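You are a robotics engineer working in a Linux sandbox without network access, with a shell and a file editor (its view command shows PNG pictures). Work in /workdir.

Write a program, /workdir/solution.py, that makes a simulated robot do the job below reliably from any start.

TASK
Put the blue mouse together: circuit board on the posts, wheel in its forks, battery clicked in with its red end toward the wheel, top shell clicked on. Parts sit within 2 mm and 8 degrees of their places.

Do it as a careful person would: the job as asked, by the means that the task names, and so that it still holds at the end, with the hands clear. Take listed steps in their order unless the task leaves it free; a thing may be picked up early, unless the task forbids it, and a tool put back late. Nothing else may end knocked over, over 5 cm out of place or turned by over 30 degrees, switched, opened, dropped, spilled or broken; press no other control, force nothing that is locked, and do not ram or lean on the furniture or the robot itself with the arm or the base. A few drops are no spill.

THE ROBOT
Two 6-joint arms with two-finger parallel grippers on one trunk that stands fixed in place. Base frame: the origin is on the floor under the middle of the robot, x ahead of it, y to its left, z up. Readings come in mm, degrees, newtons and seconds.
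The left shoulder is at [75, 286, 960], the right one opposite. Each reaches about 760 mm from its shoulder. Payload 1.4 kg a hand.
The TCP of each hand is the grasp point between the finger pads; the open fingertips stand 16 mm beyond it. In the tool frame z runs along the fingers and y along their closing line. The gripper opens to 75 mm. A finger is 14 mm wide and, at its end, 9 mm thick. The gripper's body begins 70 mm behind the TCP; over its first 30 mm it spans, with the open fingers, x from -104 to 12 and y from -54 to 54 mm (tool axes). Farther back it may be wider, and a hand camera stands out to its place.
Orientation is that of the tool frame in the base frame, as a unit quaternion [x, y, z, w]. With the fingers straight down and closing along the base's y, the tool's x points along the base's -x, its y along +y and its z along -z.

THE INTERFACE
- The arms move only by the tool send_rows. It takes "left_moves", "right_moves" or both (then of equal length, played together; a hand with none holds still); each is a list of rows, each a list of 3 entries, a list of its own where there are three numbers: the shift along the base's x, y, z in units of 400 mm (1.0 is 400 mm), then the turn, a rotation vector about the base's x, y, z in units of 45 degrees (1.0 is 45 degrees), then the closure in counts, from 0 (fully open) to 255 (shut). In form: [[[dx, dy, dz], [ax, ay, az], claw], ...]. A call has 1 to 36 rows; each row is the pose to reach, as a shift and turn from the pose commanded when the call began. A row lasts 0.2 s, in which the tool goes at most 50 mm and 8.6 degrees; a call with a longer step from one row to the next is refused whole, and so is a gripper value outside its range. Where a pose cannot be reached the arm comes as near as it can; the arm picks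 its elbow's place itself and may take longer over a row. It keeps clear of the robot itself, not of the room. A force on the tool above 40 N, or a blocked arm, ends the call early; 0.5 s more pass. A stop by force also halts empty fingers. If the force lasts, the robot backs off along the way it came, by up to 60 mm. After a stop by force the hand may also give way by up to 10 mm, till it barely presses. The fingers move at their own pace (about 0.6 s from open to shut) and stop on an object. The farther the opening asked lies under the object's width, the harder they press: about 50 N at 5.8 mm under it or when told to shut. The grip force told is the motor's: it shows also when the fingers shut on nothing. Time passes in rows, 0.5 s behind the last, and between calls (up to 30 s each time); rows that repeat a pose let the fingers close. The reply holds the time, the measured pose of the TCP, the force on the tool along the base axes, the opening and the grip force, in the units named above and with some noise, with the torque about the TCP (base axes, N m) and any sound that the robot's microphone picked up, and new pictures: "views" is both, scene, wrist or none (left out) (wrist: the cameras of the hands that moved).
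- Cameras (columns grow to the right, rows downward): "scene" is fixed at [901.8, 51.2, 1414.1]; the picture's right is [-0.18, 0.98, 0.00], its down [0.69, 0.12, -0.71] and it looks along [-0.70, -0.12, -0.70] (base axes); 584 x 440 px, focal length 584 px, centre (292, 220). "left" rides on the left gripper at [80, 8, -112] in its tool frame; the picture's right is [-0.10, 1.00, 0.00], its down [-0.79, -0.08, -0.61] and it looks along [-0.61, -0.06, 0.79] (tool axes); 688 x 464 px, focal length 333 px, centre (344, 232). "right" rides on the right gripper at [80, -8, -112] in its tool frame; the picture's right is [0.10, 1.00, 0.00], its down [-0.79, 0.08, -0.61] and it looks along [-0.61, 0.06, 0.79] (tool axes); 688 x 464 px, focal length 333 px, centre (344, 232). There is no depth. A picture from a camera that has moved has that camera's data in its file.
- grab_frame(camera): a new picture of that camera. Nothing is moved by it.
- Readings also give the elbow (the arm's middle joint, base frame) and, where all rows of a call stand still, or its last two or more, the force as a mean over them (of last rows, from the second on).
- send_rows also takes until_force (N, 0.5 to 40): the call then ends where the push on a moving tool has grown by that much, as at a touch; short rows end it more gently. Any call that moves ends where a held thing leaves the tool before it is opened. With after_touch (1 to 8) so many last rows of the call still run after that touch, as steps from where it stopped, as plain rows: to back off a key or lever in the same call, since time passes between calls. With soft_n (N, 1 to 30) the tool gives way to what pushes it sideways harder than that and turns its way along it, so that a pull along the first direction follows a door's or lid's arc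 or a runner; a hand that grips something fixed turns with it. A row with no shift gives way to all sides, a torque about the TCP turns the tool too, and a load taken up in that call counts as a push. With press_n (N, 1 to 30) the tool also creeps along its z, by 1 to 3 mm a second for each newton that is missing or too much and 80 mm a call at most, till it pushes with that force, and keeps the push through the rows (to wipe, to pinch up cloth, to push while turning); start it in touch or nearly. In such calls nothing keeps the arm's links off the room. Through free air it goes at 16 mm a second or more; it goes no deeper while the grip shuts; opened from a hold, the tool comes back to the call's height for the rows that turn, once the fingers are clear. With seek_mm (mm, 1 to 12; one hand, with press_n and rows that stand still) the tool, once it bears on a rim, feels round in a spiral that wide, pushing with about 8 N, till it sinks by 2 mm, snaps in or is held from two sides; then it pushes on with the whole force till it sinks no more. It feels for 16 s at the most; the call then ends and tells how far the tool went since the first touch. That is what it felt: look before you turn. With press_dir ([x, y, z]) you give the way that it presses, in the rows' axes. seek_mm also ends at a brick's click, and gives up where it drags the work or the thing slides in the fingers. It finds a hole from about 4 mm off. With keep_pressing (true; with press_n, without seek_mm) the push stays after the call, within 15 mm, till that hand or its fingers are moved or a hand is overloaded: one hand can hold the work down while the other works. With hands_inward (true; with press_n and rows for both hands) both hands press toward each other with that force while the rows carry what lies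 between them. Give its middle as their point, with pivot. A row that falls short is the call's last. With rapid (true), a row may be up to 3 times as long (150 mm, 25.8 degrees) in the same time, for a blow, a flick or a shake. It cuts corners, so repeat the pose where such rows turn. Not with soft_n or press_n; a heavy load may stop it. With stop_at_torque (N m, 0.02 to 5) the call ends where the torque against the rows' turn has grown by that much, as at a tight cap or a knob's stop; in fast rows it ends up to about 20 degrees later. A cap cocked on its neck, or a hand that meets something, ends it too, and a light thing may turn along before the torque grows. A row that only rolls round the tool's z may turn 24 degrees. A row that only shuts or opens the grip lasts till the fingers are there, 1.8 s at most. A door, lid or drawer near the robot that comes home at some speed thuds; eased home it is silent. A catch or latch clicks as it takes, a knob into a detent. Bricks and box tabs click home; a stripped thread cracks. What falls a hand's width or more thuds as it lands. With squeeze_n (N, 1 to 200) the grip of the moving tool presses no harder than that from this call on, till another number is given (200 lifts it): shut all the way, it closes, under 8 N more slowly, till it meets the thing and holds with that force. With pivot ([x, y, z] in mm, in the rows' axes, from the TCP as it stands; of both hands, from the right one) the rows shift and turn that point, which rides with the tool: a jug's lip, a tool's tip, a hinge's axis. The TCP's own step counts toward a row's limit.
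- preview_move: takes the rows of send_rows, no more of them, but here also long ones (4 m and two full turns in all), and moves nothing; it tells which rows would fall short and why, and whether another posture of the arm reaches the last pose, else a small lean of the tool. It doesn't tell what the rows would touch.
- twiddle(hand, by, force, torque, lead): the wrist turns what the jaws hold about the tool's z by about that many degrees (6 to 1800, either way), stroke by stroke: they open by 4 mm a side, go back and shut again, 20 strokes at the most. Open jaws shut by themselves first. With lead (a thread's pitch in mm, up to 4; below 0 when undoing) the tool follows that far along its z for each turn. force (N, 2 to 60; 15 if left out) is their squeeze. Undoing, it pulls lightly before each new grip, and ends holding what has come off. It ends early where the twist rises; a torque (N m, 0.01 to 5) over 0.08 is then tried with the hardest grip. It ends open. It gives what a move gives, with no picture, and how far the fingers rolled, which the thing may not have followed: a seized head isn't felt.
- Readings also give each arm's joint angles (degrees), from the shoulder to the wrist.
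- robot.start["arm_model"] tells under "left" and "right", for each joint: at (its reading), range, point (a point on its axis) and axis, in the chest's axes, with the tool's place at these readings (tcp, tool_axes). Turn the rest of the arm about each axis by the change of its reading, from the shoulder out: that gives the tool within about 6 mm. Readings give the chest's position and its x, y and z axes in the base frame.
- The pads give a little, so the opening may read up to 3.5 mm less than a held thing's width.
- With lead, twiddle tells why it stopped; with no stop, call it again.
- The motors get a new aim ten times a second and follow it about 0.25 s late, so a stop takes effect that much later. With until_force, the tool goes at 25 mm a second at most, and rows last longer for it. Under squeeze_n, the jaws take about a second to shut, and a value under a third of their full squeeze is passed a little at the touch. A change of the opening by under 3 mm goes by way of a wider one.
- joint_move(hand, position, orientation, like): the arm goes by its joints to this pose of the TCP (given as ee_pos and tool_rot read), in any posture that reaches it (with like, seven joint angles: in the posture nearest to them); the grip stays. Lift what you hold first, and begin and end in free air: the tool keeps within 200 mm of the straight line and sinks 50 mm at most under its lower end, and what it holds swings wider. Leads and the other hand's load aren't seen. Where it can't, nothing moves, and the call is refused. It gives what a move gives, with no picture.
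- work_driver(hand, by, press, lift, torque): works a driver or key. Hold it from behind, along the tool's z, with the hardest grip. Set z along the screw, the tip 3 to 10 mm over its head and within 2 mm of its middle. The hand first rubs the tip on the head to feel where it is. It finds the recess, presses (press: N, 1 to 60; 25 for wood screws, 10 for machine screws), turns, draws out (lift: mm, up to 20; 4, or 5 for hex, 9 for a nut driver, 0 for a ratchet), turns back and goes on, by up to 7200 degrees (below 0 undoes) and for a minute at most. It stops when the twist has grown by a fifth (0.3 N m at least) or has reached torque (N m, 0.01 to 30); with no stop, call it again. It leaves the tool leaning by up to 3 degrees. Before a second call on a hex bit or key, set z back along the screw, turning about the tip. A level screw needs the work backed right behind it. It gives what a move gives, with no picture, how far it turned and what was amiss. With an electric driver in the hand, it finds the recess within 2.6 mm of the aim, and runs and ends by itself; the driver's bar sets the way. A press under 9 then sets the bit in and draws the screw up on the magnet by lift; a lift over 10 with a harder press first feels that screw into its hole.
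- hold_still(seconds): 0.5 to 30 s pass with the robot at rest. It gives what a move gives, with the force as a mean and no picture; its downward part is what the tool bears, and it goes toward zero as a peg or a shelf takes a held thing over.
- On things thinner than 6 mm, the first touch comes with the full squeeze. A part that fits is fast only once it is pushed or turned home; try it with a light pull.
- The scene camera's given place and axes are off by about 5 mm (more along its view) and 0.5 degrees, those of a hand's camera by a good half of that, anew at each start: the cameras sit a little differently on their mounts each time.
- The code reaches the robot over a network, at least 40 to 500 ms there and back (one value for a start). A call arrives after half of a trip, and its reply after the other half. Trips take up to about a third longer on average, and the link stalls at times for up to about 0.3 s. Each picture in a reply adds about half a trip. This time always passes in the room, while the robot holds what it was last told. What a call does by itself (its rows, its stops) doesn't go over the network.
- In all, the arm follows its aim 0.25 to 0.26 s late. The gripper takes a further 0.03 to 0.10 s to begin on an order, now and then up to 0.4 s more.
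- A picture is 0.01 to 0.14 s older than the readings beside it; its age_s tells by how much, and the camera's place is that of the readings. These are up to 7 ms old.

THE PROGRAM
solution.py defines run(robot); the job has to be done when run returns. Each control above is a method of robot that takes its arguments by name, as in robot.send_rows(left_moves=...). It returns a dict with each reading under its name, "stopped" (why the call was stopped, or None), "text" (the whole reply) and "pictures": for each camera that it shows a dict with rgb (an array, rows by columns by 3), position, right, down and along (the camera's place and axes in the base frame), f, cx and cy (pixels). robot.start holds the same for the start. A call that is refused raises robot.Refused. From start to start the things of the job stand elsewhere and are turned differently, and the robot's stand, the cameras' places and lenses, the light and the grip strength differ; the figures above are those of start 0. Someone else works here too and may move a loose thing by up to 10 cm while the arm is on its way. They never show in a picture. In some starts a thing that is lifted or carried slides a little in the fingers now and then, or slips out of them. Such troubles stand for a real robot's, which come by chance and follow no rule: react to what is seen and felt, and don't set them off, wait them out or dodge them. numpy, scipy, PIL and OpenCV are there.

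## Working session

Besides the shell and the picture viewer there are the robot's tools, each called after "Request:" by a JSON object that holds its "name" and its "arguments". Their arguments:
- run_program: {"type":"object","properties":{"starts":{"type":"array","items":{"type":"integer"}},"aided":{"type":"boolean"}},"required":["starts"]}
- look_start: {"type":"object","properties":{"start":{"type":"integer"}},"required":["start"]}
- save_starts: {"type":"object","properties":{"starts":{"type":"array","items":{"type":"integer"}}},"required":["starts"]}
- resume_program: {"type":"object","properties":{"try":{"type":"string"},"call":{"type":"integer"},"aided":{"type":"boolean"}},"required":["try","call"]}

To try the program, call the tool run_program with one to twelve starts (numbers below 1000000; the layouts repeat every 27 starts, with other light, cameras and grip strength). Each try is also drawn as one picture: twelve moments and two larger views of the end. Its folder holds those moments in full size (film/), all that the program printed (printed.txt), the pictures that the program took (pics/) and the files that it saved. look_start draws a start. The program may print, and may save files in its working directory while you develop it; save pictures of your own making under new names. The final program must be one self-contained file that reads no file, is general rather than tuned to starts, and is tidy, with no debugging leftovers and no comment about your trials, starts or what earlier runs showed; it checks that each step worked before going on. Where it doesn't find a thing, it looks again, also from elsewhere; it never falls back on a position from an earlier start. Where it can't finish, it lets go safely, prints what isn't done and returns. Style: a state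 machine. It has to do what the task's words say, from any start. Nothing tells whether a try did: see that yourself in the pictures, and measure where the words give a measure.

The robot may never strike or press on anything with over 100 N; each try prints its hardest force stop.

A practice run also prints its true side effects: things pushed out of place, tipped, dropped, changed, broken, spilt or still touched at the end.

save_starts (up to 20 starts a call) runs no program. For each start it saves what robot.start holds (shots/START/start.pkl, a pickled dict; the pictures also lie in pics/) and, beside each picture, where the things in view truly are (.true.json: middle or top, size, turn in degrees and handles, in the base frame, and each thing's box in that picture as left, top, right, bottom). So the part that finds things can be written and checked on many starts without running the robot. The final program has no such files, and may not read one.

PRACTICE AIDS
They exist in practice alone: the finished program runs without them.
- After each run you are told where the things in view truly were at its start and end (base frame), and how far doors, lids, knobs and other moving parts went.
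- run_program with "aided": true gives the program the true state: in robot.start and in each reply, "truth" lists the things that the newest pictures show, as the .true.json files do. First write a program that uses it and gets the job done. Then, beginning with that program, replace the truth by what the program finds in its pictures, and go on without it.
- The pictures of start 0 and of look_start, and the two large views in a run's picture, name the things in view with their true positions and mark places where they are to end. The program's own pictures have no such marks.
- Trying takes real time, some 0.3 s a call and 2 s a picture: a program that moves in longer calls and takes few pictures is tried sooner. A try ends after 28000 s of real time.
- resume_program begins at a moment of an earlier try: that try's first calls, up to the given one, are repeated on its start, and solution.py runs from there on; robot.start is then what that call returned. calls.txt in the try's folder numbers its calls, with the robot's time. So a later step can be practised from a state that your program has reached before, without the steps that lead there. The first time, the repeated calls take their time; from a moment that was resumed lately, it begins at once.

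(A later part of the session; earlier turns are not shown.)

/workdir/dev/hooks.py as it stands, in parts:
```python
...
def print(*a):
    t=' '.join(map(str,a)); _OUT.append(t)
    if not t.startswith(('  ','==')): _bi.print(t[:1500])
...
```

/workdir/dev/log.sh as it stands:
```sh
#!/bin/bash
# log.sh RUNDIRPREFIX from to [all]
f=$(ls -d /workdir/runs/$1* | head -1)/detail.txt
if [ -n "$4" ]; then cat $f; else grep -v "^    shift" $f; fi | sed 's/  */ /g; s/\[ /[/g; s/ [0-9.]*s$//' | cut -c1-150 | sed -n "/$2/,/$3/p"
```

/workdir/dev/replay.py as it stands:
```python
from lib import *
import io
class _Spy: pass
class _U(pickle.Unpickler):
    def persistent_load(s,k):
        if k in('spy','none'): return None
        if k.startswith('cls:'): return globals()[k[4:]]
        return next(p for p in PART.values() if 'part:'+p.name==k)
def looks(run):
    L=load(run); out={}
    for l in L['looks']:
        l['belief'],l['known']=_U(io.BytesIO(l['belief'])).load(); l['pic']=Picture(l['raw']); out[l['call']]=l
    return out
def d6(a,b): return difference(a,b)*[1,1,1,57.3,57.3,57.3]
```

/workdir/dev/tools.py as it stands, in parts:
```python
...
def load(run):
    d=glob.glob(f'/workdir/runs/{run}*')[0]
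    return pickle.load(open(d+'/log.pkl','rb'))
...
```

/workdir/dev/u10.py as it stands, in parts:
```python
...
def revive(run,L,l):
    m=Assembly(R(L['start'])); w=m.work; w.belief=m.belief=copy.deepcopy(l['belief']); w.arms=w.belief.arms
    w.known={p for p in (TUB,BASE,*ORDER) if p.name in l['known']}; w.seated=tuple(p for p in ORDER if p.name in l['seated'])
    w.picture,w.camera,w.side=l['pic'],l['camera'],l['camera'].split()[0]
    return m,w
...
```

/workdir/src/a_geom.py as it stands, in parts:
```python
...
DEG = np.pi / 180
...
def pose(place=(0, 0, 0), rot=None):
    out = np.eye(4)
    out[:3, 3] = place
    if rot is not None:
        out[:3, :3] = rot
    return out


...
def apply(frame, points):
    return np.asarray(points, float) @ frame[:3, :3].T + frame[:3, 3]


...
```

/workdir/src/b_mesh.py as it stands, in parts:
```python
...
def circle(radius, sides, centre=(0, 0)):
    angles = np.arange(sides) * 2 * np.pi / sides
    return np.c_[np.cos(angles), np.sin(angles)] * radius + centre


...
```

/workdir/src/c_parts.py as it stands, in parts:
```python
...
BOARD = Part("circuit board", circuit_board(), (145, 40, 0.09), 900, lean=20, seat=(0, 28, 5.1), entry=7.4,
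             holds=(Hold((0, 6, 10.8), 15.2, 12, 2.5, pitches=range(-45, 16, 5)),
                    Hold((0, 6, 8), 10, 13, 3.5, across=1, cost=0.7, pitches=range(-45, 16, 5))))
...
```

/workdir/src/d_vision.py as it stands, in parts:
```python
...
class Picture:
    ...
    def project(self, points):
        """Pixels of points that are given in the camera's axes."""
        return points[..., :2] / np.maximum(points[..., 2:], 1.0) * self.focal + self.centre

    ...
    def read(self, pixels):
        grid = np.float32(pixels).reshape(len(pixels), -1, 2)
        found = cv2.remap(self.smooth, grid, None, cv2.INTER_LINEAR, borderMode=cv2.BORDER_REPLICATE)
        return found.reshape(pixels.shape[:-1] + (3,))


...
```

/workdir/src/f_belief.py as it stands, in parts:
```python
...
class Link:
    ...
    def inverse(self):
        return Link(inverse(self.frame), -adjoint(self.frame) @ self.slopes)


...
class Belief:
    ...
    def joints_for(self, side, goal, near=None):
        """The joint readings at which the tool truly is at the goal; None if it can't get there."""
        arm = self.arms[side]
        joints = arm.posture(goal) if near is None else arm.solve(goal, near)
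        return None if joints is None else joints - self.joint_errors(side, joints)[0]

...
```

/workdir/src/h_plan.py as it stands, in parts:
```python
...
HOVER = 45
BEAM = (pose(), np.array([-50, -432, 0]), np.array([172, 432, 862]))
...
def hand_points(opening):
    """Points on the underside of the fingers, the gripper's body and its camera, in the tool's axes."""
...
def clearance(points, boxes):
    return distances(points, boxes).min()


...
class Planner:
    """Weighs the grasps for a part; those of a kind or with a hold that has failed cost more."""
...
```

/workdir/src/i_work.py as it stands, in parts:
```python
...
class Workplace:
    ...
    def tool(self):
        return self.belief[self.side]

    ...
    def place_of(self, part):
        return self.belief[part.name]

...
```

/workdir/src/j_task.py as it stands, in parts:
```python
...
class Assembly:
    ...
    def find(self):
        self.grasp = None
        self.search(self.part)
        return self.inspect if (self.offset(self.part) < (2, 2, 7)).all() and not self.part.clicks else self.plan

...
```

Request:
{"name": "run_program", "arguments": {"starts": [318,328,329,343,345,348]}}

```text
start 318: the program ran to its end; ended at 350 s after 235 calls; force stops 0; side effects: none; picture: runs/043_start318/film.png
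truly, at the start (base frame, mm): mouse circuit board middle [265.0, 168.0, 769.0], turned -65.0 degrees; orange scroll wheel middle [421.0, 124.0, 777.0], turned -45.0 degrees; mouse battery middle [496.0, -1.0, 771.0], turned -45.0 degrees; blue top shell middle [541.0, -46.0, 778.0], turned -45.0 degrees; yellow screwdriver middle [342.0, 340.0, 766.0], turned 129.0 degrees; smartphone middle [422.0, 360.0, 764.0], turned -55.0 degrees; 8 mm case screw middle [517.0, 215.0, 772.0], turned 153.0 degrees; 6 mm case screw middle [516.0, 252.0, 767.0], turned -83.0 degrees; 6 mm case screw middle [520.0, 239.0, 767.0], turned 91.0 degrees; 6 mm case screw middle [523.0, 227.0, 767.0], turned 164.0 degrees; screw tub middle [535.0, 226.0, 787.0], turned -45.0 degrees; 6 mm case screw middle [526.0, 239.0, 768.0], turned -177.0 degrees; 8 mm case screw middle [537.0, 221.0, 773.0], turned 155.0 degrees; 6 mm case screw middle [532.0, 257.0, 767.0], turned 125.0 degrees; mouse bottom shell middle [445.0, 49.0, 772.0], turned -45.0 degrees; 6 mm case screw middle [541.0, 249.0, 769.0], turned 90.0 degrees
truly, at the end (base frame, mm): mouse circuit board middle [460.0, 67.0, 779.0], turned -46.0 degrees; orange scroll wheel middle [464.0, 72.0, 785.0], turned -46.0 degrees; mouse battery middle [424.0, 32.0, 775.0], turned -45.0 degrees; blue top shell middle [440.0, 48.0, 786.0], turned -46.0 degrees; green screwdriver middle [333.0, 492.0, 771.0], turned 43.0 degrees; yellow screwdriver middle [342.0, 340.0, 766.0], turned 129.0 degrees; smartphone middle [422.0, 360.0, 764.0], turned -55.0 degrees; keyboard receiver middle [251.0, 583.0, 789.0], turned 138.0 degrees; eraser middle [424.0, 450.0, 764.0], turned -43.0 degrees; monitor plug middle [313.0, 571.0, 767.0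], turned 34.0 degrees; keypad phone middle [447.0, 513.0, 766.0], turned -58.0 degrees; wired mouse middle [497.0, 452.0, 779.0], turned -57.0 degrees; memory stick middle [574.0, 380.0, 823.0], turned -130.0 degrees; memory stick middle [586.0, 382.0, 820.0], turned 51.0 degrees; screw tub middle [535.0, 226.0, 787.0], turned -45.0 degrees; memory stick middle [467.0, 587.0, 762.0], turned -101.0 degrees
truly, parts that move: bench drawer slides from 0 (shut) to 300 (open) mm: 0 at the start, 0 to 0 on the way, 0 at the end
Setback with the top shell: there was no room for a finger beside it.
Setback with the top shell: it has stopped 3 mm above its seat.
The mouse is put together.
END calls 235 t=350 cpu=27

start 328: the program ran to its end; ended at 291 s after 196 calls; force stops 0; side effects: none; picture: runs/043_start328/film.png
truly, at the start (base frame, mm): mouse circuit board middle [256.0, 174.0, 775.0], turned 24.0 degrees; orange scroll wheel middle [421.0, 195.0, 777.0], turned -45.0 degrees; mouse battery middle [496.0, 70.0, 771.0], turned -45.0 degrees; blue top shell middle [534.0, 11.0, 778.0], turned 123.0 degrees; mouse bottom shell middle [445.0, 120.0, 772.0], turned -45.0 degrees; shallow service tray middle [449.0, 117.0, 770.0], turned -45.0 degrees; yellow screwdriver middle [342.0, 410.0, 766.0], turned 129.0 degrees; 8 mm case screw middle [526.0, 282.0, 773.0], turned -108.0 degrees; screw tub middle [534.0, 297.0, 787.0], turned -45.0 degrees; 8 mm case screw middle [537.0, 292.0, 773.0], turned 155.0 degrees; 5 mm case screw middle [551.0, 267.0, 767.0], turned 57.0 degrees; 8 mm case screw middle [555.0, 302.0, 770.0], turned -50.0 degrees; smartphone middle [422.0, 431.0, 764.0], turned -55.0 degrees; 5 mm case screw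 middle [562.0, 287.0, 767.0], turned -99.0 degrees; bench drawer middle [428.0, 195.0, 661.0], slid to 0.0 (shut 0.0, open 300.0); 8 mm case screw middle [569.0, 306.0, 767.0], turned -87.0 degrees
truly, at the end (base frame, mm): orange scroll wheel middle [468.0, 145.0, 785.0], turned -45.0 degrees; blue top shell middle [444.0, 121.0, 786.0], turned -45.0 degrees; yellow screwdriver middle [342.0, 410.0, 766.0], turned 129.0 degrees; green screwdriver middle [333.0, 563.0, 771.0], turned 43.0 degrees; smartphone middle [422.0, 431.0, 764.0], turned -55.0 degrees; eraser middle [424.0, 521.0, 764.0], turned -43.0 degrees; screw tub middle [534.0, 297.0, 787.0], turned -45.0 degrees; keyboard receiver middle [251.0, 654.0, 789.0], turned 138.0 degrees; wired mouse middle [497.0, 523.0, 779.0], turned -57.0 degrees; monitor plug middle [313.0, 641.0, 767.0], turned 34.0 degrees; memory stick middle [574.0, 451.0, 823.0], turned -130.0 degrees; 8 mm case screw middle [555.0, 302.0, 770.0], turned -50.0 degrees; keypad phone middle [447.0, 584.0, 766.0], turned -58.0 degrees; mouse bottom shell middle [444.0, 121.0, 772.0], turned -45.0 degrees; shallow service tray middle [448.0, 118.0, 770.0], turned -45.0 degrees; memory stick middle [586.0, 453.0, 820.0], turned 51.0 degrees
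truly, parts that move: bench drawer slides from 0 (shut) to 300 (open) mm: 0 at the start, 0 to 0 on the way, 0 at the end
Setback with the circuit board: it has stopped 6 mm above its seat.
The mouse is put together.
END calls 196 t=291 cpu=21

start 329: the program ran to its end; ended at 396 s after 215 calls; force stops 0; side effects: none; picture: runs/043_start329/film.png
truly, at the start (base frame, mm): mouse circuit board middle [235.0, 189.0, 769.0], turned 88.0 degrees; orange scroll wheel middle [315.0, 89.0, 777.0], turned -45.0 degrees; mouse battery middle [390.0, -36.0, 771.0], turned -45.0 degrees; blue top shell middle [435.0, -81.0, 778.0], turned -45.0 degrees; 8 mm case screw middle [382.0, 193.0, 769.0], turned -135.0 degrees; 8 mm case screw middle [411.0, 180.0, 772.0], turned 153.0 degrees; 8 mm case screw middle [407.0, 153.0, 767.0], turned 60.0 degrees; 6 mm case screw middle [397.0, 187.0, 767.0], turned -123.0 degrees; 8 mm case screw middle [420.0, 175.0, 773.0], turned -108.0 degrees; 8 mm case screw middle [411.0, 158.0, 767.0], turned -108.0 degrees; 8 mm case screw middle [409.0, 169.0, 768.0], turned 166.0 degrees; 6 mm case screw middle [400.0, 181.0, 767.0], turned 129.0 degrees; 6 mm case screw middle [391.0, 202.0, 767.0], turned 163.0 degrees; 6 mm case screw middle [382.0, 212.0, 767.0], turned 114.0 degrees; 6 mm case screw middle [406.0, 175.0, 768.0], turned -98.0 degrees; screw tub middle [428.0, 191.0, 787.0], turned -45.0 degrees
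truly, at the end (base frame, mm): orange scroll wheel middle [361.0, 38.0, 785.0], turned -46.0 degrees; blue top shell middle [337.0, 15.0, 786.0], turned -46.0 degrees; smartphone middle [316.0, 325.0, 764.0], turned -55.0 degrees; yellow screwdriver middle [236.0, 304.0, 766.0], turned 129.0 degrees; green screwdriver middle [227.0, 457.0, 771.0], turned 43.0 degrees; eraser middle [318.0, 414.0, 764.0], turned -43.0 degrees; wired mouse middle [391.0, 417.0, 779.0], turned -57.0 degrees; memory stick middle [468.0, 345.0, 823.0], turned -130.0 degrees; keypad phone middle [341.0, 478.0, 766.0], turned -58.0 degrees; memory stick middle [480.0, 346.0, 820.0], turned 51.0 degrees; memory stick middle [483.0, 361.0, 817.0], turned -124.0 degrees; memory stick middle [489.0, 369.0, 814.0], turned -124.0 degrees; memory stick middle [498.0, 317.0, 827.0], turned 52.0 degrees; memory stick middle [497.0, 377.0, 812.0], turned -124.0 degrees; memory stick middle [501.0, 383.0, 811.0], turned -124.0 degrees; memory stick marked OK middle [501.0, 389.0, 812.0], turned -127.0 degrees
truly, parts that move: bench drawer slides from 0 (shut) to 300 (open) mm: 0 at the start, 0 to 0 on the way, 0 at the end
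Setback with the circuit board: it has stopped 6 mm above its seat.
Setback with the top shell: there was no room for a finger beside it.
The mouse is put together.
END calls 215 t=396 cpu=30

start 343: the program ran to its end; ended at 295 s after 190 calls; force stops 0; side effects: none; picture: runs/043_start343/film.png
truly, at the start (base frame, mm): mouse circuit board middle [230.0, 164.0, 776.0], turned -138.0 degrees; orange scroll wheel middle [315.0, 89.0, 777.0], turned -45.0 degrees; mouse battery middle [390.0, -36.0, 771.0], turned -45.0 degrees; blue top shell middle [435.0, -81.0, 778.0], turned -45.0 degrees; 6 mm case screw middle [397.0, 187.0, 767.0], turned -123.0 degrees; 6 mm case screw middle [382.0, 212.0, 767.0], turned 114.0 degrees; 6 mm case screw middle [391.0, 202.0, 767.0], turned 163.0 degrees; 8 mm case screw middle [411.0, 180.0, 772.0], turned 153.0 degrees; 6 mm case screw middle [400.0, 181.0, 767.0], turned 129.0 degrees; 8 mm case screw middle [409.0, 169.0, 768.0], turned 166.0 degrees; 8 mm case screw middle [420.0, 175.0, 773.0], turned -108.0 degrees; 6 mm case screw middle [406.0, 175.0, 768.0], turned -98.0 degrees; 6 mm case screw middle [398.0, 198.0, 768.0], turned 48.0 degrees; 6 mm case screw middle [409.0, 185.0, 767.0], turned -33.0 degrees; screw tub middle [428.0, 191.0, 787.0], turned -45.0 degrees; 6 mm case screw middle [395.0, 212.0, 767.0], turned 51.0 degrees
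truly, at the end (base frame, mm): orange scroll wheel middle [364.0, 40.0, 785.0], turned -45.0 degrees; blue top shell middle [339.0, 15.0, 786.0], turned -44.0 degrees; smartphone middle [316.0, 325.0, 764.0], turned -55.0 degrees; green screwdriver middle [227.0, 457.0, 771.0], turned 43.0 degrees; yellow screwdriver middle [236.0, 304.0, 766.0], turned 129.0 degrees; eraser middle [318.0, 414.0, 764.0], turned -43.0 degrees; wired mouse middle [391.0, 417.0, 779.0], turned -57.0 degrees; memory stick middle [468.0, 345.0, 823.0], turned -130.0 degrees; keypad phone middle [341.0, 478.0, 766.0], turned -58.0 degrees; memory stick middle [480.0, 346.0, 820.0], turned 51.0 degrees; memory stick middle [483.0, 361.0, 817.0], turned -124.0 degrees; monitor plug middle [207.0, 535.0, 767.0], turned 34.0 degrees; memory stick middle [489.0, 369.0, 814.0], turned -124.0 degrees; memory stick middle [498.0, 317.0, 827.0], turned 52.0 degrees; keyboard receiver middle [145.0, 548.0, 789.0], turned 138.0 degrees; memory stick middle [497.0, 377.0, 812.0], turned -124.0 degrees
truly, parts that move: bench drawer slides from 0 (shut) to 300 (open) mm: 0 at the start, 0 to 0 on the way, 0 at the end
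Setback with the circuit board: it is not seen where it lay.
Setback with the top shell: there was no room for a finger beside it.
The mouse is put together.
END calls 190 t=295 cpu=28

start 345: the program ran to its end; ended at 252 s after 165 calls; force stops 0; side effects: none; picture: runs/043_start345/film.png
truly, at the start (base frame, mm): mouse circuit board middle [265.0, 168.0, 769.0], turned -65.0 degrees; orange scroll wheel middle [421.0, 124.0, 777.0], turned -45.0 degrees; mouse battery middle [496.0, -1.0, 771.0], turned -45.0 degrees; blue top shell middle [541.0, -46.0, 778.0], turned -45.0 degrees; yellow screwdriver middle [342.0, 340.0, 766.0], turned 129.0 degrees; mouse bottom shell middle [445.0, 50.0, 772.0], turned -45.0 degrees; shallow service tray middle [449.0, 46.0, 770.0], turned -45.0 degrees; 8 mm case screw middle [488.0, 228.0, 769.0], turned -135.0 degrees; 8 mm case screw middle [513.0, 189.0, 767.0], turned 60.0 degrees; 8 mm case screw middle [515.0, 204.0, 768.0], turned 166.0 degrees; 8 mm case screw middle [517.0, 194.0, 767.0], turned -108.0 degrees; 6 mm case screw middle [520.0, 239.0, 767.0], turned 91.0 degrees; smartphone middle [422.0, 360.0, 764.0], turned -55.0 degrees; 6 mm case screw middle [516.0, 253.0, 767.0], turned -83.0 degrees; screw tub middle [534.0, 226.0, 787.0], turned -45.0 degrees; 8 mm case screw middle [537.0, 221.0, 773.0], turned 155.0 degrees
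truly, at the end (base frame, mm): mouse circuit board middle [464.0, 70.0, 779.0], turned -45.0 degrees; orange scroll wheel middle [468.0, 75.0, 785.0], turned -44.0 degrees; mouse battery middle [429.0, 35.0, 775.0], turned -45.0 degrees; blue top shell middle [445.0, 51.0, 786.0], turned -44.0 degrees; green screwdriver middle [333.0, 492.0, 771.0], turned 43.0 degrees; yellow screwdriver middle [342.0, 340.0, 766.0], turned 129.0 degrees; smartphone middle [422.0, 360.0, 764.0], turned -55.0 degrees; eraser middle [424.0, 450.0, 764.0], turned -43.0 degrees; keypad phone middle [447.0, 514.0, 766.0], turned -58.0 degrees; wired mouse middle [497.0, 452.0, 779.0], turned -57.0 degrees; 8 mm case screw middle [488.0, 228.0, 769.0], turned -135.0 degrees; memory stick middle [574.0, 380.0, 823.0], turned -130.0 degrees; 6 mm case screw middle [516.0, 253.0, 767.0], turned -83.0 degrees; 6 mm case screw middle [523.0, 280.0, 767.0], turned 36.0 degrees; memory stick middle [586.0, 382.0, 820.0], turned 51.0 degrees; 6 mm case screw middle [540.0, 261.0, 767.0], turned 36.0 degrees
truly, parts that move: bench drawer slides from 0 (shut) to 300 (open) mm: 0 at the start, 0 to 0 on the way, 0 at the end
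The mouse is put together.
END calls 165 t=252 cpu=25

start 348: the program ran to its end; ended at 324 s after 95 calls; force stops 0; side effects: none; picture: runs/043_start348/film.png
truly, at the start (base frame, mm): mouse circuit board middle [253.0, 133.0, 769.0], turned -29.0 degrees; orange scroll wheel middle [350.0, 53.0, 777.0], turned -45.0 degrees; mouse battery middle [425.0, -72.0, 771.0], turned -45.0 degrees; blue top shell middle [470.0, -117.0, 778.0], turned -45.0 degrees; 6 mm case screw middle [432.0, 152.0, 767.0], turned -123.0 degrees; 6 mm case screw middle [426.0, 167.0, 767.0], turned 163.0 degrees; 6 mm case screw middle [436.0, 145.0, 767.0], turned 129.0 degrees; 8 mm case screw middle [446.0, 144.0, 772.0], turned 153.0 degrees; 6 mm case screw middle [433.0, 162.0, 768.0], turned 48.0 degrees; 8 mm case screw middle [456.0, 140.0, 773.0], turned -108.0 degrees; 6 mm case screw middle [431.0, 177.0, 767.0], turned 51.0 degrees; 6 mm case screw middle [445.0, 150.0, 767.0], turned -33.0 degrees; 6 mm case screw middle [439.0, 164.0, 767.0], turned 2.0 degrees; mouse bottom shell middle [375.0, -21.0, 772.0], turned -45.0 degrees; screw tub middle [464.0, 156.0, 787.0], turned -45.0 degrees; 6 mm case screw middle [452.0, 156.0, 767.0], turned 164.0 degrees
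truly, at the end (base frame, mm): mouse circuit board middle [173.0, 154.0, 769.0], turned -27.0 degrees; orange scroll wheel middle [350.0, 53.0, 777.0], turned -45.0 degrees; mouse battery middle [425.0, -72.0, 771.0], turned -45.0 degrees; blue top shell middle [470.0, -117.0, 778.0], turned -45.0 degrees; green screwdriver middle [262.0, 421.0, 771.0], turned 43.0 degrees; eraser middle [354.0, 379.0, 764.0], turned -43.0 degrees; yellow screwdriver middle [271.0, 269.0, 766.0], turned 129.0 degrees; smartphone middle [351.0, 289.0, 764.0], turned -55.0 degrees; monitor plug middle [243.0, 500.0, 767.0], turned 34.0 degrees; keypad phone middle [376.0, 443.0, 766.0], turned -58.0 degrees; wired mouse middle [426.0, 381.0, 779.0], turned -57.0 degrees; memory stick middle [503.0, 309.0, 823.0], turned -130.0 degrees; memory stick middle [397.0, 516.0, 762.0], turned -101.0 degrees; memory stick middle [518.0, 325.0, 817.0], turned -124.0 degrees; memory stick middle [515.0, 311.0, 820.0], turned 51.0 degrees; memory stick middle [525.0, 333.0, 814.0], turned -124.0 degrees
truly, parts that move: bench drawer slides from 0 (shut) to 300 (open) mm: 0 at the start, 0 to 0 on the way, 0 at the end
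Setback with the circuit board: it is not seen where it lay.
Setback with the circuit board: there is no way to grasp it.
Setback with the circuit board: there is no way to grasp it.
Setback with the circuit board: there is no way to grasp it.
Setback with the circuit board: there is no way to grasp it.
Setback with the circuit board: there is no way to grasp it.
Setback with the circuit board: there is no way to grasp it.
Setback with the circuit board: there is no way to grasp it.
Setback with the circuit board: there is no way to grasp it.
Setback with the circuit board: there is no way to grasp it.
Setback with the circuit board: there is no way to grasp it.
Setback with the circuit board: there is no way to grasp it.
Setback with the circuit board: there is no way to grasp it.
Setback with the circuit board: there is no way to grasp it.
Setback with the circuit board: there is no way to grasp it.
Setback with the circuit board: there is no way to grasp it.
Setback with the circuit board: there is no way to grasp it.
Not done: circuit board, wheel, battery, top shell.
END calls 95 t=324 cpu=112
```

View /workdir/runs/043_start348/film.png

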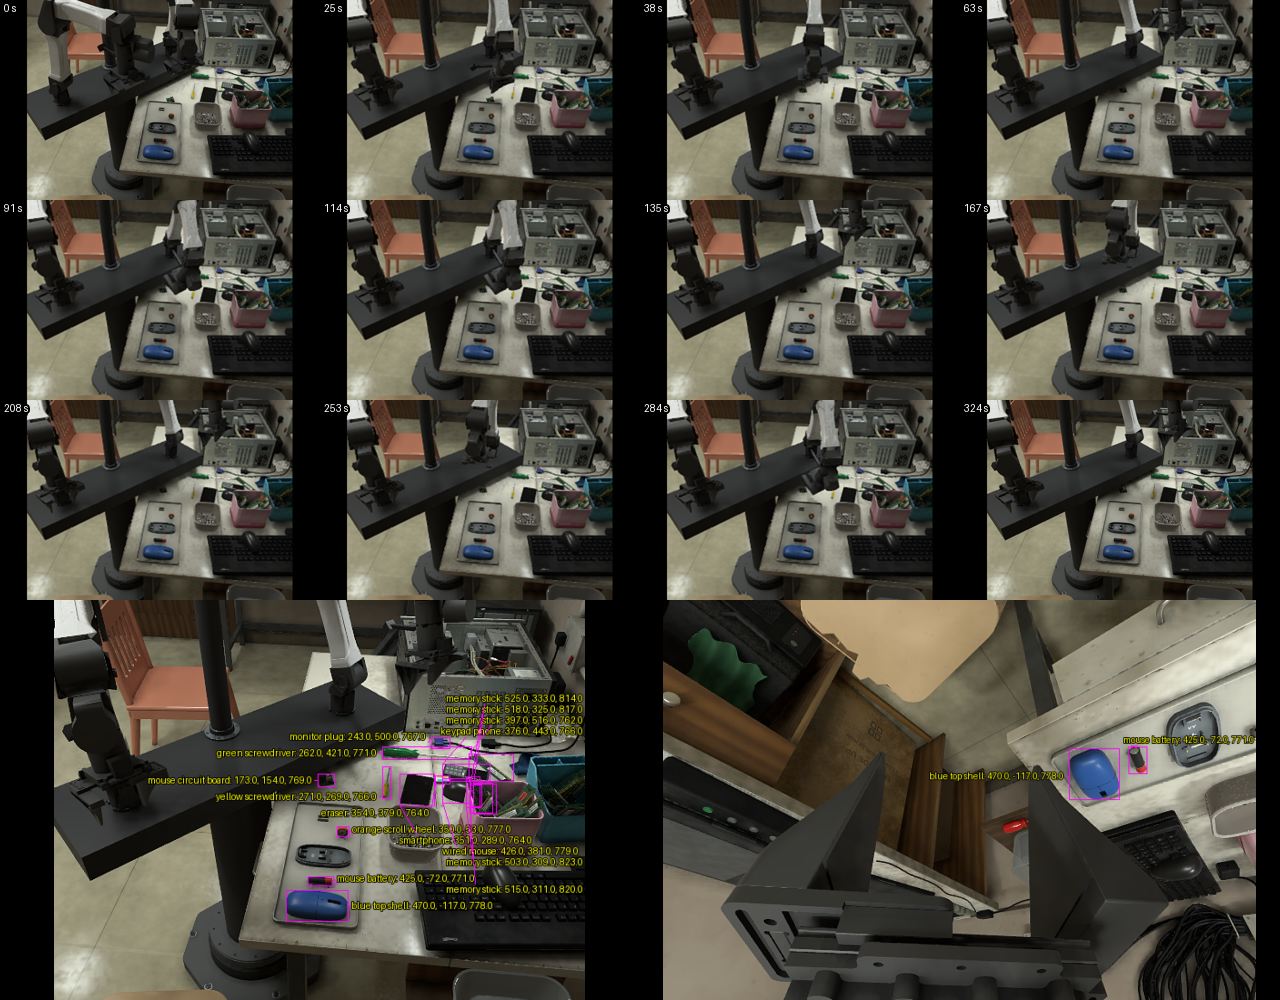

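```bash
cd /workdir; dev/log.sh 043_start348 'survey' 'recover.*#4[0-9]' | head -90; ls runs/043_start348 runs/043_start348/pics | head -60; sed -n '/^class Hold/,$p' src/c_parts.py
```

```text
== survey bottom shell #0 t=0 cpu=0
 travel #1 right [250. -360. 1005.] miss [0.7 0.1 -3.2] q [-17. -20. 113. 72. 86. -17.] F [1.3 0.3 0.8]
 travel #2 left [356.7 0.9 955.2] miss [-0.3 -0.7 -0.3] q [45. 35. 64. 71. 90. 0.] F [-2.2 2.3 -1.2]
 look #3 left camera fingers *0.62 s0.9 d2.4 n262
 recognise bottom shell [367.8 -25.3 772.3] 0.78 n618 [369.8 -29.1 766.4]
 bottom shell ok *0.78 s1.5 d1.8 n618 [372.9 -21.8 764. ]
 travel #4 left [359.6 -8.1 870.8] miss [-1. 1.7 -2.8] q [45. 38. 76. 55. 88. 0.] F [0.4 -0.3 1.1]
 look #5 left camera fingers *0.79 s0.4 d0.1 n263
 recognise bottom shell [370.6 -14.4 772.3] 0.73 n872 [372.8 -20.9 764.2]
 bottom shell ok *0.73 s0.6 d0.1 n875 [373.4 -20.9 764.2]
 bottom shell ok *0.73 s0.2 d0.0 n874 [373.5 -20.9 764.3]
 recognise battery [437.5 -55.3 771. ] 0.92 n76 [427.7 -68.7 769.4]
 battery ok *0.91 s0.5 d1.5 n74 [71.2 22.6 -2.7 0.4 -0. 0.5]
 recognise top shell [467.3 -103.1 778. ] 0.93 n203 [474.9 -110.9 762.3]
 top shell ok *0.93 s0.7 d2.3 n203 [134.6 -0.3 -8.1 -0.3 0.5 -0.2]
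 bottom shell ok *0.80 s2.1 d3.1 n233 [372.9 -21.8 763.5]
== find_tub bottom shell #5 t=10 cpu=3
 recognise tub of screws [472.5 165.7 766. ] 0.79 n211 [457.2 160.5 755.8]
 tub of screws ok *0.80 s0.5 d6.6 n211 [458.6 158.3 758.3]
== choose bottom shell #5 t=10 cpu=4
== find circuit board #5 t=10 cpu=4
 travel #6 left [257.1 121.3 874.2] miss [-1.2 -1. 0.9] q [41. 13. 114. 53. 88. 3.] F [1.4 -1.5 -0.1]
 look #7 left camera fingers *1.01 s0.4 d0.1 n261
 recognise circuit board [246.3 137.1 773.2] 0.95 n360 [251.7 134.3 756.6]
 circuit board ok *0.95 s1.7 d9.0 n358 [-194.1 -1.3 -8.3 -0.4 0.2 16. ]
 tub of screws ok *0.48 s2.5 d7.2 n366 [459.8 158. 759.1]
 recognise wheel [349.3 55.7 777. ] 0.67 n73 [348.9 56.3 773. ]
 wheel ok *0.66 s0.5 d2.2 n73 [-72.9 3.8 -7.7 0.2 -0.5 -0.1]
== plan circuit board #7 t=16 cpu=6
== reach circuit board #7 t=16 cpu=6 ('left', (0, 6, 10.8), 0, False, -1, 0, 0, '')
 grip #8 27.2 -> 26.8 0.0 F [0.5 -0.3 -0.2]
 travel #9 left [252.8 139.7 830. ] miss [0.5 0.2 1. ] q [28. 7. 134. 40. 87. 94.] F [1.5 -1.1 -0.3]
 look #10 left camera fingers *0.89 s0.4 d0.1 n250
 tub of screws ok *0.47 s4.1 d8.1 n404 [457.6 161.8 763.7]
 circuit board ok *0.96 s2.3 d2.0 n409 [-196.6 -2.5 -13.6 -0.3 0.3 15.8]
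 look #13 left camera fingers *0.92 s0.2 d0.1 n249
 circuit board NO 0.00 s0.4 d0.5 n455 | 0.00 s0.2 d0.4 n442 [-196.6 -2.5 -13.6 -0.3 0.3 15.8]
Setback with the circuit board: it is not seen where it lay.
== recover circuit board #13 t=29 cpu=8
 grip #14 27.2 -> 26.8 0.0 F [0.1 -0.4 0.2]
== choose circuit board #15 t=33 cpu=8
== find circuit board #15 t=33 cpu=8
 travel #16 left [247.7 138.9 878.9] miss [-0.9 -0.8 0.8] q [39. 10. 118. 52. 88. 4.] F [-0.7 0.9 -0.3]
 look #17 left camera fingers *0.98 s1.6 d0.7 n264
 recognise circuit board [175.2 152.3 773.2] 0.95 n211 [167.3 157.8 761.5]
 circuit board ok *0.94 s2.1 d9.8 n207 [-268.7 -45.9 -10.7 0.4 0.9 17.4]
 wheel ok *0.65 s2.0 d4.5 n71 [-73.5 3.7 -8.4 0.1 -0.8 -0.3]
== plan circuit board #17 t=38 cpu=9
Setback with the circuit board: there is no way to grasp it.
== recover circuit board #17 t=38 cpu=16
== choose circuit board #17 t=38 cpu=16
== find circuit board #17 t=38 cpu=16
 travel #18 left [250. 360. 1005.] miss [-1.1 0.8 -0.1] q [-18. -18. 113. 70. 83. -12.] F [0.3 -0.1 -0.3]
 travel #19 right [207.5 107. 951.5] miss [-0.7 1. -0.6] q [68. 31. 70. 68. 73. -57.] F [-1.9 -3.3 -1.2]
 look #20 right camera fingers *0.73 s1.9 d6.1 n263
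 recognise circuit board [170.1 142.7 773.2] 0.71 n260 [163.9 155.8 764. ]
 circuit board ok *0.73 s0.5 d8.4 n259 [-267.6 -47.7 -3.3 0.1 2. 16.1]
 travel #21 right [250. -360. 1005.] miss [-1. 0.3 -0.6] q [-18. -19. 114. 71. 85. -17.] F [1.3 -0.1 1.5]
 travel #22 left [215.7 152.2 868.1] miss [-1.1 0.4 0.1] q [28. 28. 109. 70. 75. 26.] F [-0.7 0.4 0.7]
 look #23 left camera fingers *0.99 s1.4 d0.7 n360
 recognise circuit board [169.6 160. 773.2] 0.81 n343 [165.2 160.6 763.7]
 circuit board ok *0.82 s1.5 d6.8 n342 [-272.3 -45.3 -8.5 0.2 1.3 17.6]
== plan circuit board #23 t=66 cpu=18
Setback with the circuit board: there is no way to grasp it.
== recover circuit board #23 t=66 cpu=23
== choose circuit board #23 t=66 cpu=23
== find circuit board #23 t=66 cpu=23
 travel #24 left [165. 162.1 962.8] miss [0. 0.7 -0.4] q [61. -13. 120. 73. 87. -37.] F [1. -0.8 0.8]
 look #25 left camera fingers *0.90 s1.1 d0.5 n264
 recognise circuit board [172.8 165.3 773.2] 0.79 n286 [169. 161.3 759.7]
 circuit board ok *0.79 s1.9 d9.4 n285 [-269.2 -42.4 -9.7 1. 0.4 17.5]
 travel #26 left [219.4 158.6 861.5] miss [1.3 -1.1 -2.7] q [26. 28. 111. 68. 75. 26.] F [-0.1 -0.3 0.4]
 look #27 left camera fingers *1.00 s1.1 d0.5 n360
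 recognise circuit board [168.8 158.4 773.2] 0.84 n361 [166.3 159.8 764. ]
 circuit board ok *0.84 s1.3 d6.1 n362 [-271.9 -45.9 -8.3 -0.3 1.3 17.8]
== plan circuit board #27 t=83 cpu=25
Setback with the circuit board: there is no way to grasp it.
== recover circuit board #27 t=83 cpu=30
 exert #28 0 went [-0.4 -0.2 -0. ] lead [0.3 0.2 0. ] F [1.1 -0.2 -0.6] op 74.4 
== choose circuit board #28 t=91 cpu=30
== find circuit board #28 t=91 cpu=30
 travel #29 left [184.4 135.3 959.7] miss [0.5 0.5 1.9] q [51. 6. 107. 77. 87. 4.] F [0.3 -0.2 -0.1]
 look #30 left camera fingers *0.85 s0.9 d0.3 n265
 recognise circuit board [170.9 163.6 773.2] 0.66 n281 [167.8 162.6 761.6]
 circuit board ok *0.64 s1.2 d5.2 n277 [-272.9 -42.7 -7.8 0.2 1.3 17.6]
 travel #31 left [216.9 161. 863.4] miss [1.5 -0.8 -2.1] q [26. 27. 112. 68. 76. 26.] F [0.1 -0.2 0.5]
 look #32 left camera fingers *0.99 s0.9 d0.4 n360
 recognise circuit board [169.5 159.5 773.2] 0.85 n363 [166.1 159.9 764.7]
 circuit board ok *0.85 s1.1 d5.1 n365 [-272.1 -46.1 -7.9 -0.2 1.6 17.8]
== plan circuit board #32 t=98 cpu=32
runs/043_start348:
calls.txt
detail.txt
film
film.png
fits0.jpg
fits1.jpg
fits2.jpg
fits3.jpg
fits4.jpg
log.pkl
pics
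printed.txt
solution.py

runs/043_start348/pics:
000_left.json
000_left.png
000_right.json
000_right.png
000_scene.json
000_scene.png
004_left.json
004_left.png
006_left.json
006_left.png
009_left.json
009_left.png
013_left.json
013_left.png
016_left.json
016_left.png
022_left.json
022_left.png
027_right.json
027_right.png
031_left.json
031_left.png
034_left.json
034_left.png
037_left.json
037_left.png
041_left.json
041_left.png
044_left.json
044_left.png
048_left.json
048_left.png
051_left.json
051_left.png
055_right.json
055_right.png
059_left.json
059_left.png
063_left.json
063_left.png
066_left.json
066_left.png
070_left.json
070_left.png
class Hold:
    """A place on a part for the fingertips."""
    point: tuple
    width: float            # between the pads
    room: float             # the fingers open this much wider
    give: float             # they may stop this much higher
    across: int = 0         # the part's axis along which they close
    cost: float = 0
    pitches: tuple = range(-45, 11, 5)                  # degrees by which the fingers' backs may be lowered
    leans: tuple = (0, -4, 4, -8, 8, -13, 13)           # and by which they may lean to a side
    spare: bool = False     # round the part's middle: good only for moving it to where another hold can be had


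@dataclasses.dataclass(eq=False)
class Part:
    name: str
    model: Model
    hue: tuple = None       # middle, spread (degrees) and least saturation of its colour
    area: float = 0         # of that colour, seen from above
    patch: tuple = None     # the middle of that colour
    rest: float = 0         # height of its origin over the bench when it lies there
    lean: float = 3         # degrees by which it may lean as it lies
    axis: int = None        # it looks the same when it is turned about this axis
    seat: tuple = None      # its origin when it is in place, in the bottom shell's axes
    entry: float = 0        # height over the seat at which it can first touch
    holds: tuple = ()
    clicks: bool = False

    def __post_init__(self):
        self.low, self.high = self.model.points.min(0), self.model.points.max(0)
        self.centre = (self.low + self.high) / 2
        self.patch = self.centre if self.patch is None else np.array(self.patch)
        self.corners = np.array(list(itertools.product(*zip(self.low, self.high))))

    def spreads(self, shift, angle):
        return spreads(shift, np.broadcast_to(angle, 3) * (np.arange(3) != self.axis))


TUB = Part("tub of screws", screw_tub(), patch=(0, 0, 6), rest=-4, lean=0.3)
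BASE = Part("bottom shell", bottom_shell(), area=5000, rest=0.8, lean=0.3)
BOARD = Part("circuit board", circuit_board(), (145, 40, 0.09), 900, lean=20, seat=(0, 28, 5.1), entry=7.4,
             holds=(Hold((0, 6, 10.8), 15.2, 12, 2.5, pitches=range(-45, 16, 5)),
                    Hold((0, 6, 8), 10, 13, 3.5, across=1, cost=0.7, pitches=range(-45, 16, 5))))
TOPPLED = 63 * DEG      # the wheel's slant when it has fallen over; by its tread it can be stood up again
TREAD = Hold((0, 0, 0), 24.2, 9, 4.5, across=1, pitches=(0, -25, 25, -45), leans=(0,), spare=True)
WHEEL = Part("wheel", scroll_wheel(), (20, 11, 0.5), 250, rest=13, axis=0, seat=(0, 34, 20.4), entry=14,
             holds=(Hold((0, 0, 6), 8.2, 16, 2.5), TREAD,
                    *(dataclasses.replace(TREAD, pitches=(-65, -85, 65, 85), leans=(lean,), cost=abs(lean) / 30)
                      for lean in (0, -30, 30, -55, 55))))
BATTERY = Part("battery", battery_cell(), (358, 11, 0.42), 190, (0, 17, 0), rest=7, axis=1, seat=(0, -22.7, 9),
               entry=13, clicks=True,
               holds=(Hold((0, 0, -3.2), 13.9, 11, 2.5, pitches=range(-45, 1, 5)),
                      Hold((0, 0, 0), 50.4, 12, 2.5, across=1, pitches=(0, -15), leans=(0,), spare=True)))
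TOP = Part("top shell", top_shell(), (217, 16, 0.35), 5500, seat=(0, 0, 7.1), entry=25.5, clicks=True,
           holds=tuple(Hold((0, y, 3.6), 58, 6, 2, cost=(y / 14) ** 2) for y in (0, -12, 12, -24)))
ORDER = (BOARD, WHEEL, BATTERY, TOP)


@functools.cache
def assembled(parts):
    """The bottom shell with these parts in place, as one model."""
    model = Model()
    model.include(BASE.model, 0)
    for part in parts:
        model.include(part.model, part.seat)
    return model.finish(clarity=0.88 if parts else 1)
```

```bash
cd /workdir/dev; cat u1.py | head -30; cat > w6.py <<'EOF'
from u10 import *
run='043_start348'; L=load(run); LL=looks(run); m,w=revive(run,L,LL[27])
print('limits',np.round(w.arms['left'].limits/DEG))
b=w.belief; fr=w.place_of(BOARD); print(fr.round(2))
pl=Planner(b,BOARD,[])
rows=[]
for g in pl.grasps:
    hand=hand_points(g.opening); tool=fr@g.tool(); pts=apply(tool,hand); h=pts[:,2]-w.level
    gb=clearance(pts,[BEAM]); low=h[hand[:,2]<0].min()-6
    j=b.joints_for(g.side,tool); j2=None if j is None else b.joints_for(g.side,pose(HOVER*Z)@tool,j)
    rows.append((g.side,g.hold.across,g.facing,g.pitch,g.lean,gb,low,j,j2))
ok=[r for r in rows if r[5]>-5 and r[7] is not None]
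print(len(rows),len([r for r in rows if r[5]>0]),len(ok))
for r in sorted(ok,key=lambda r:-r[5])[:400:8]:
    print(r[:5],'beam %.0f low %.0f'%r[5:7],np.round(r[7]/DEG),None if r[8] is None else np.round(r[8]/DEG))
EOF
python3 w6.py
```

```text
import sys, os
from replay import *
from multiprocessing import Pool
def setup(l,part):
    b=l['belief']; side=l['camera'].split()[0]
    seated=tuple(p for p in ORDER if p.name in l['seated'])
    model=assembled(seated) if part is BASE else part.model
    others=[(gripper(b.arms[side].opening),b.between(l['camera'],side).frame)]
    others+=[(p.model,b.between(l['camera'],p.name).frame) for p in (TUB,BASE,*ORDER) if p.name in l['known'] and p is not part and not (part is BASE and p in seated)]
    return b,l['pic'],l['camera'],part.name,model,others
def job(run):
    out=[]
    for c,l in looks(run).items():
        if l['state'] not in('carry','align') : continue
        a=setup(l,BASE); held=[p for p in ORDER if l['belief'].parents.get(p.name) in ('left','right')]
        r=[Sighting(*a,sl).seek() for sl in (0,BASE_SLACKS[0],BASE.spreads(4,4))]
        step=difference(r[0].guess,r[2].fit.frame)
        out.append((run,c,l['state'],held[0].name if held else '',[(s.score,s.surprise) for s in r],np.linalg.norm(apply(r[2].fit.frame,(0,15,10))-apply(r[0].fit.frame,(0,15,10))),np.sqrt(step@r[0].firmness@step),np.sqrt(step@r[1].firmness@step)))
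    return out
if __name__=='__main__':
    runs=[r for r in sorted(os.listdir('../runs')) if r[:3] in('022','025','026','027','029') and os.path.exists('../runs/'+r+'/log.pkl')]
    with Pool(4) as p: R=sum(p.map(job,runs),[])
    pickle.dump(R,open('u1.pk','wb'))
    print(len(R))
    for r in R:
        if r[4][2][0]>max(r[4][0][0],r[4][1][0])+0.05 or (r[4][0][0]<0.45 and r[3]!='top shell'): print(r[0],r[1],r[2],r[3],' '.join('%.2f/%.1f'%s for s in r[4]),'d%.1f'%r[5],'s0 %.1f s1 %.1f'%r[6:])
limits [[-148.  -88.    2.  -88.    2. -118.]
 [ 173.  118.  175.   88.  178.  118.]]
[[  0.89   0.46  -0.   170.33]
 [ -0.46   0.89  -0.02 160.32]
 [ -0.01   0.02   1.   763.98]
 [  0.     0.     0.     1.  ]]
728 0 0
```

```bash
cd /workdir/dev; cat > w7.py <<'EOF'
import re,glob,numpy as np,os
for f in sorted(glob.glob('../runs/*/detail.txt')):
    t=open(f).read()
    if 'DROPPED' in t: continue
    name=f.split('/')[2]
    for part in ('circuit board','wheel','battery','top shell'):
        # sightings before the first pick of this part
        i=t.find('== pick '+part); s=t[:i] if i>0 else t
        ps=[np.array(list(map(float,m.split()))) for m in re.findall(r'recognise %s \[[^\]]*\] (?:0\.[6-9]\d|1\.\d\d) n\d+ \[([^\]]*)\]'%part,s)]
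        if len(ps)>1:
            d=ps[-1]-ps[0]
            if np.hypot(*d[:2])>22: print(name,int(name.split('start')[1].split('_')[0])%27,part,ps[0][:2].round(),ps[-1][:2].round(),'moved %.0f dir %.0f'%(np.hypot(*d[:2]),np.degrees(np.arctan2(d[1],d[0]))))
EOF
python3 w7.py | awk '!s[substr($1,5)]++'
```

```text
020_start27 0 battery [451. -70.] [428. -82.] moved 25 dir -153
020_start28 1 circuit board [456.  93.] [455. 147.] moved 54 dir 91
021_start50 23 circuit board [309.  82.] [338. 143.] moved 68 dir 65
022_start30 3 top shell [528. -52.] [544. -34.] moved 25 dir 48
025_start44 17 circuit board [337. 258.] [283. 287.] moved 61 dir 151
026_start47 20 top shell [493. -90.] [510. -67.] moved 28 dir 52
029_start101 20 top shell [491. -90.] [510. -63.] moved 33 dir 54
033_start112 4 top shell [531.  12.] [538.  37.] moved 27 dir 75
033_start114 6 top shell [ 530. -122.] [ 536. -101.] moved 22 dir 73
034_start128 20 top shell [492. -91.] [504. -67.] moved 27 dir 63
034_start129 21 circuit board [269. 170.] [289. 249.] moved 82 dir 76
034_start132 24 circuit board [254. 135.] [222. 224.] moved 94 dir 110
040_start124 16 circuit board [320.  29.] [353.  59.] moved 44 dir 43
040_start232 16 circuit board [319.  30.] [346.  36.] moved 27 dir 13
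041_start301 4 top shell [530.   9.] [534.  37.] moved 28 dir 81
041_start309 12 top shell [ 528. -126.] [ 538. -102.] moved 26 dir 66
042_start312 15 circuit board [276.  58.] [295.  85.] moved 33 dir 55
042_start317 20 top shell [490. -87.] [510. -64.] moved 31 dir 51
042_start318 21 circuit board [270. 168.] [186. 163.] moved 84 dir -176
043_start328 4 top shell [530.  10.] [540.  39.] moved 31 dir 70
043_start343 19 circuit board [227. 160.] [179. 238.] moved 91 dir 121
043_start348 24 circuit board [252. 134.] [167. 159.] moved 88 dir 163
```

```bash
cd /workdir/dev; ls ../runs/043_start348/pics | grep -v json | tr '\n' ' '; cat > w8.py <<'EOF'
from u10 import *
run='043_start348'; L=load(run); LL=looks(run)
import cv2
ims=[]
for c in (17,20,23,27):
    l=LL[c]; m,w=revive(run,L,l); pic=w.picture; cam=w.belief[w.camera]
    im=(255*(pic.rgb[:,:,::-1]/255.)**.55).astype(np.uint8).copy()
    for z,col in ((862,(0,0,255)),(842,(0,255,255)),(822,(0,255,0))):
        pts=np.array([(172,y,z) for y in np.arange(-100,432,8.)]); s=apply(inverse(cam),pts); s=s[s[:,2]>20]
        for u in pic.project(s): cv2.circle(im,tuple(np.round(u*8).astype(int)),8,col,-1,cv2.LINE_AA,3)
    ims.append(im)
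cv2.imwrite('../view/beam.png',np.vstack([np.hstack(ims[:2]),np.hstack(ims[2:])]))
EOF
python3 w8.py
```

```text
000_left.png 000_right.png 000_scene.png 004_left.png 006_left.png 009_left.png 013_left.png 016_left.png 022_left.png 027_right.png 031_left.png 034_left.png 037_left.png 041_left.png 044_left.png 048_left.png 051_left.png 055_right.png 059_left.png 063_left.png 066_left.png 070_left.png 072_left.png 076_left.png 078_left.png 082_right.png 086_left.png 090_left.png 092_left.png 095_left.png 097_left.png 101_left.png 103_left.png 107_right.png 111_left.png 114_left.png 117_left.png 120_left.png 122_left.png 
```

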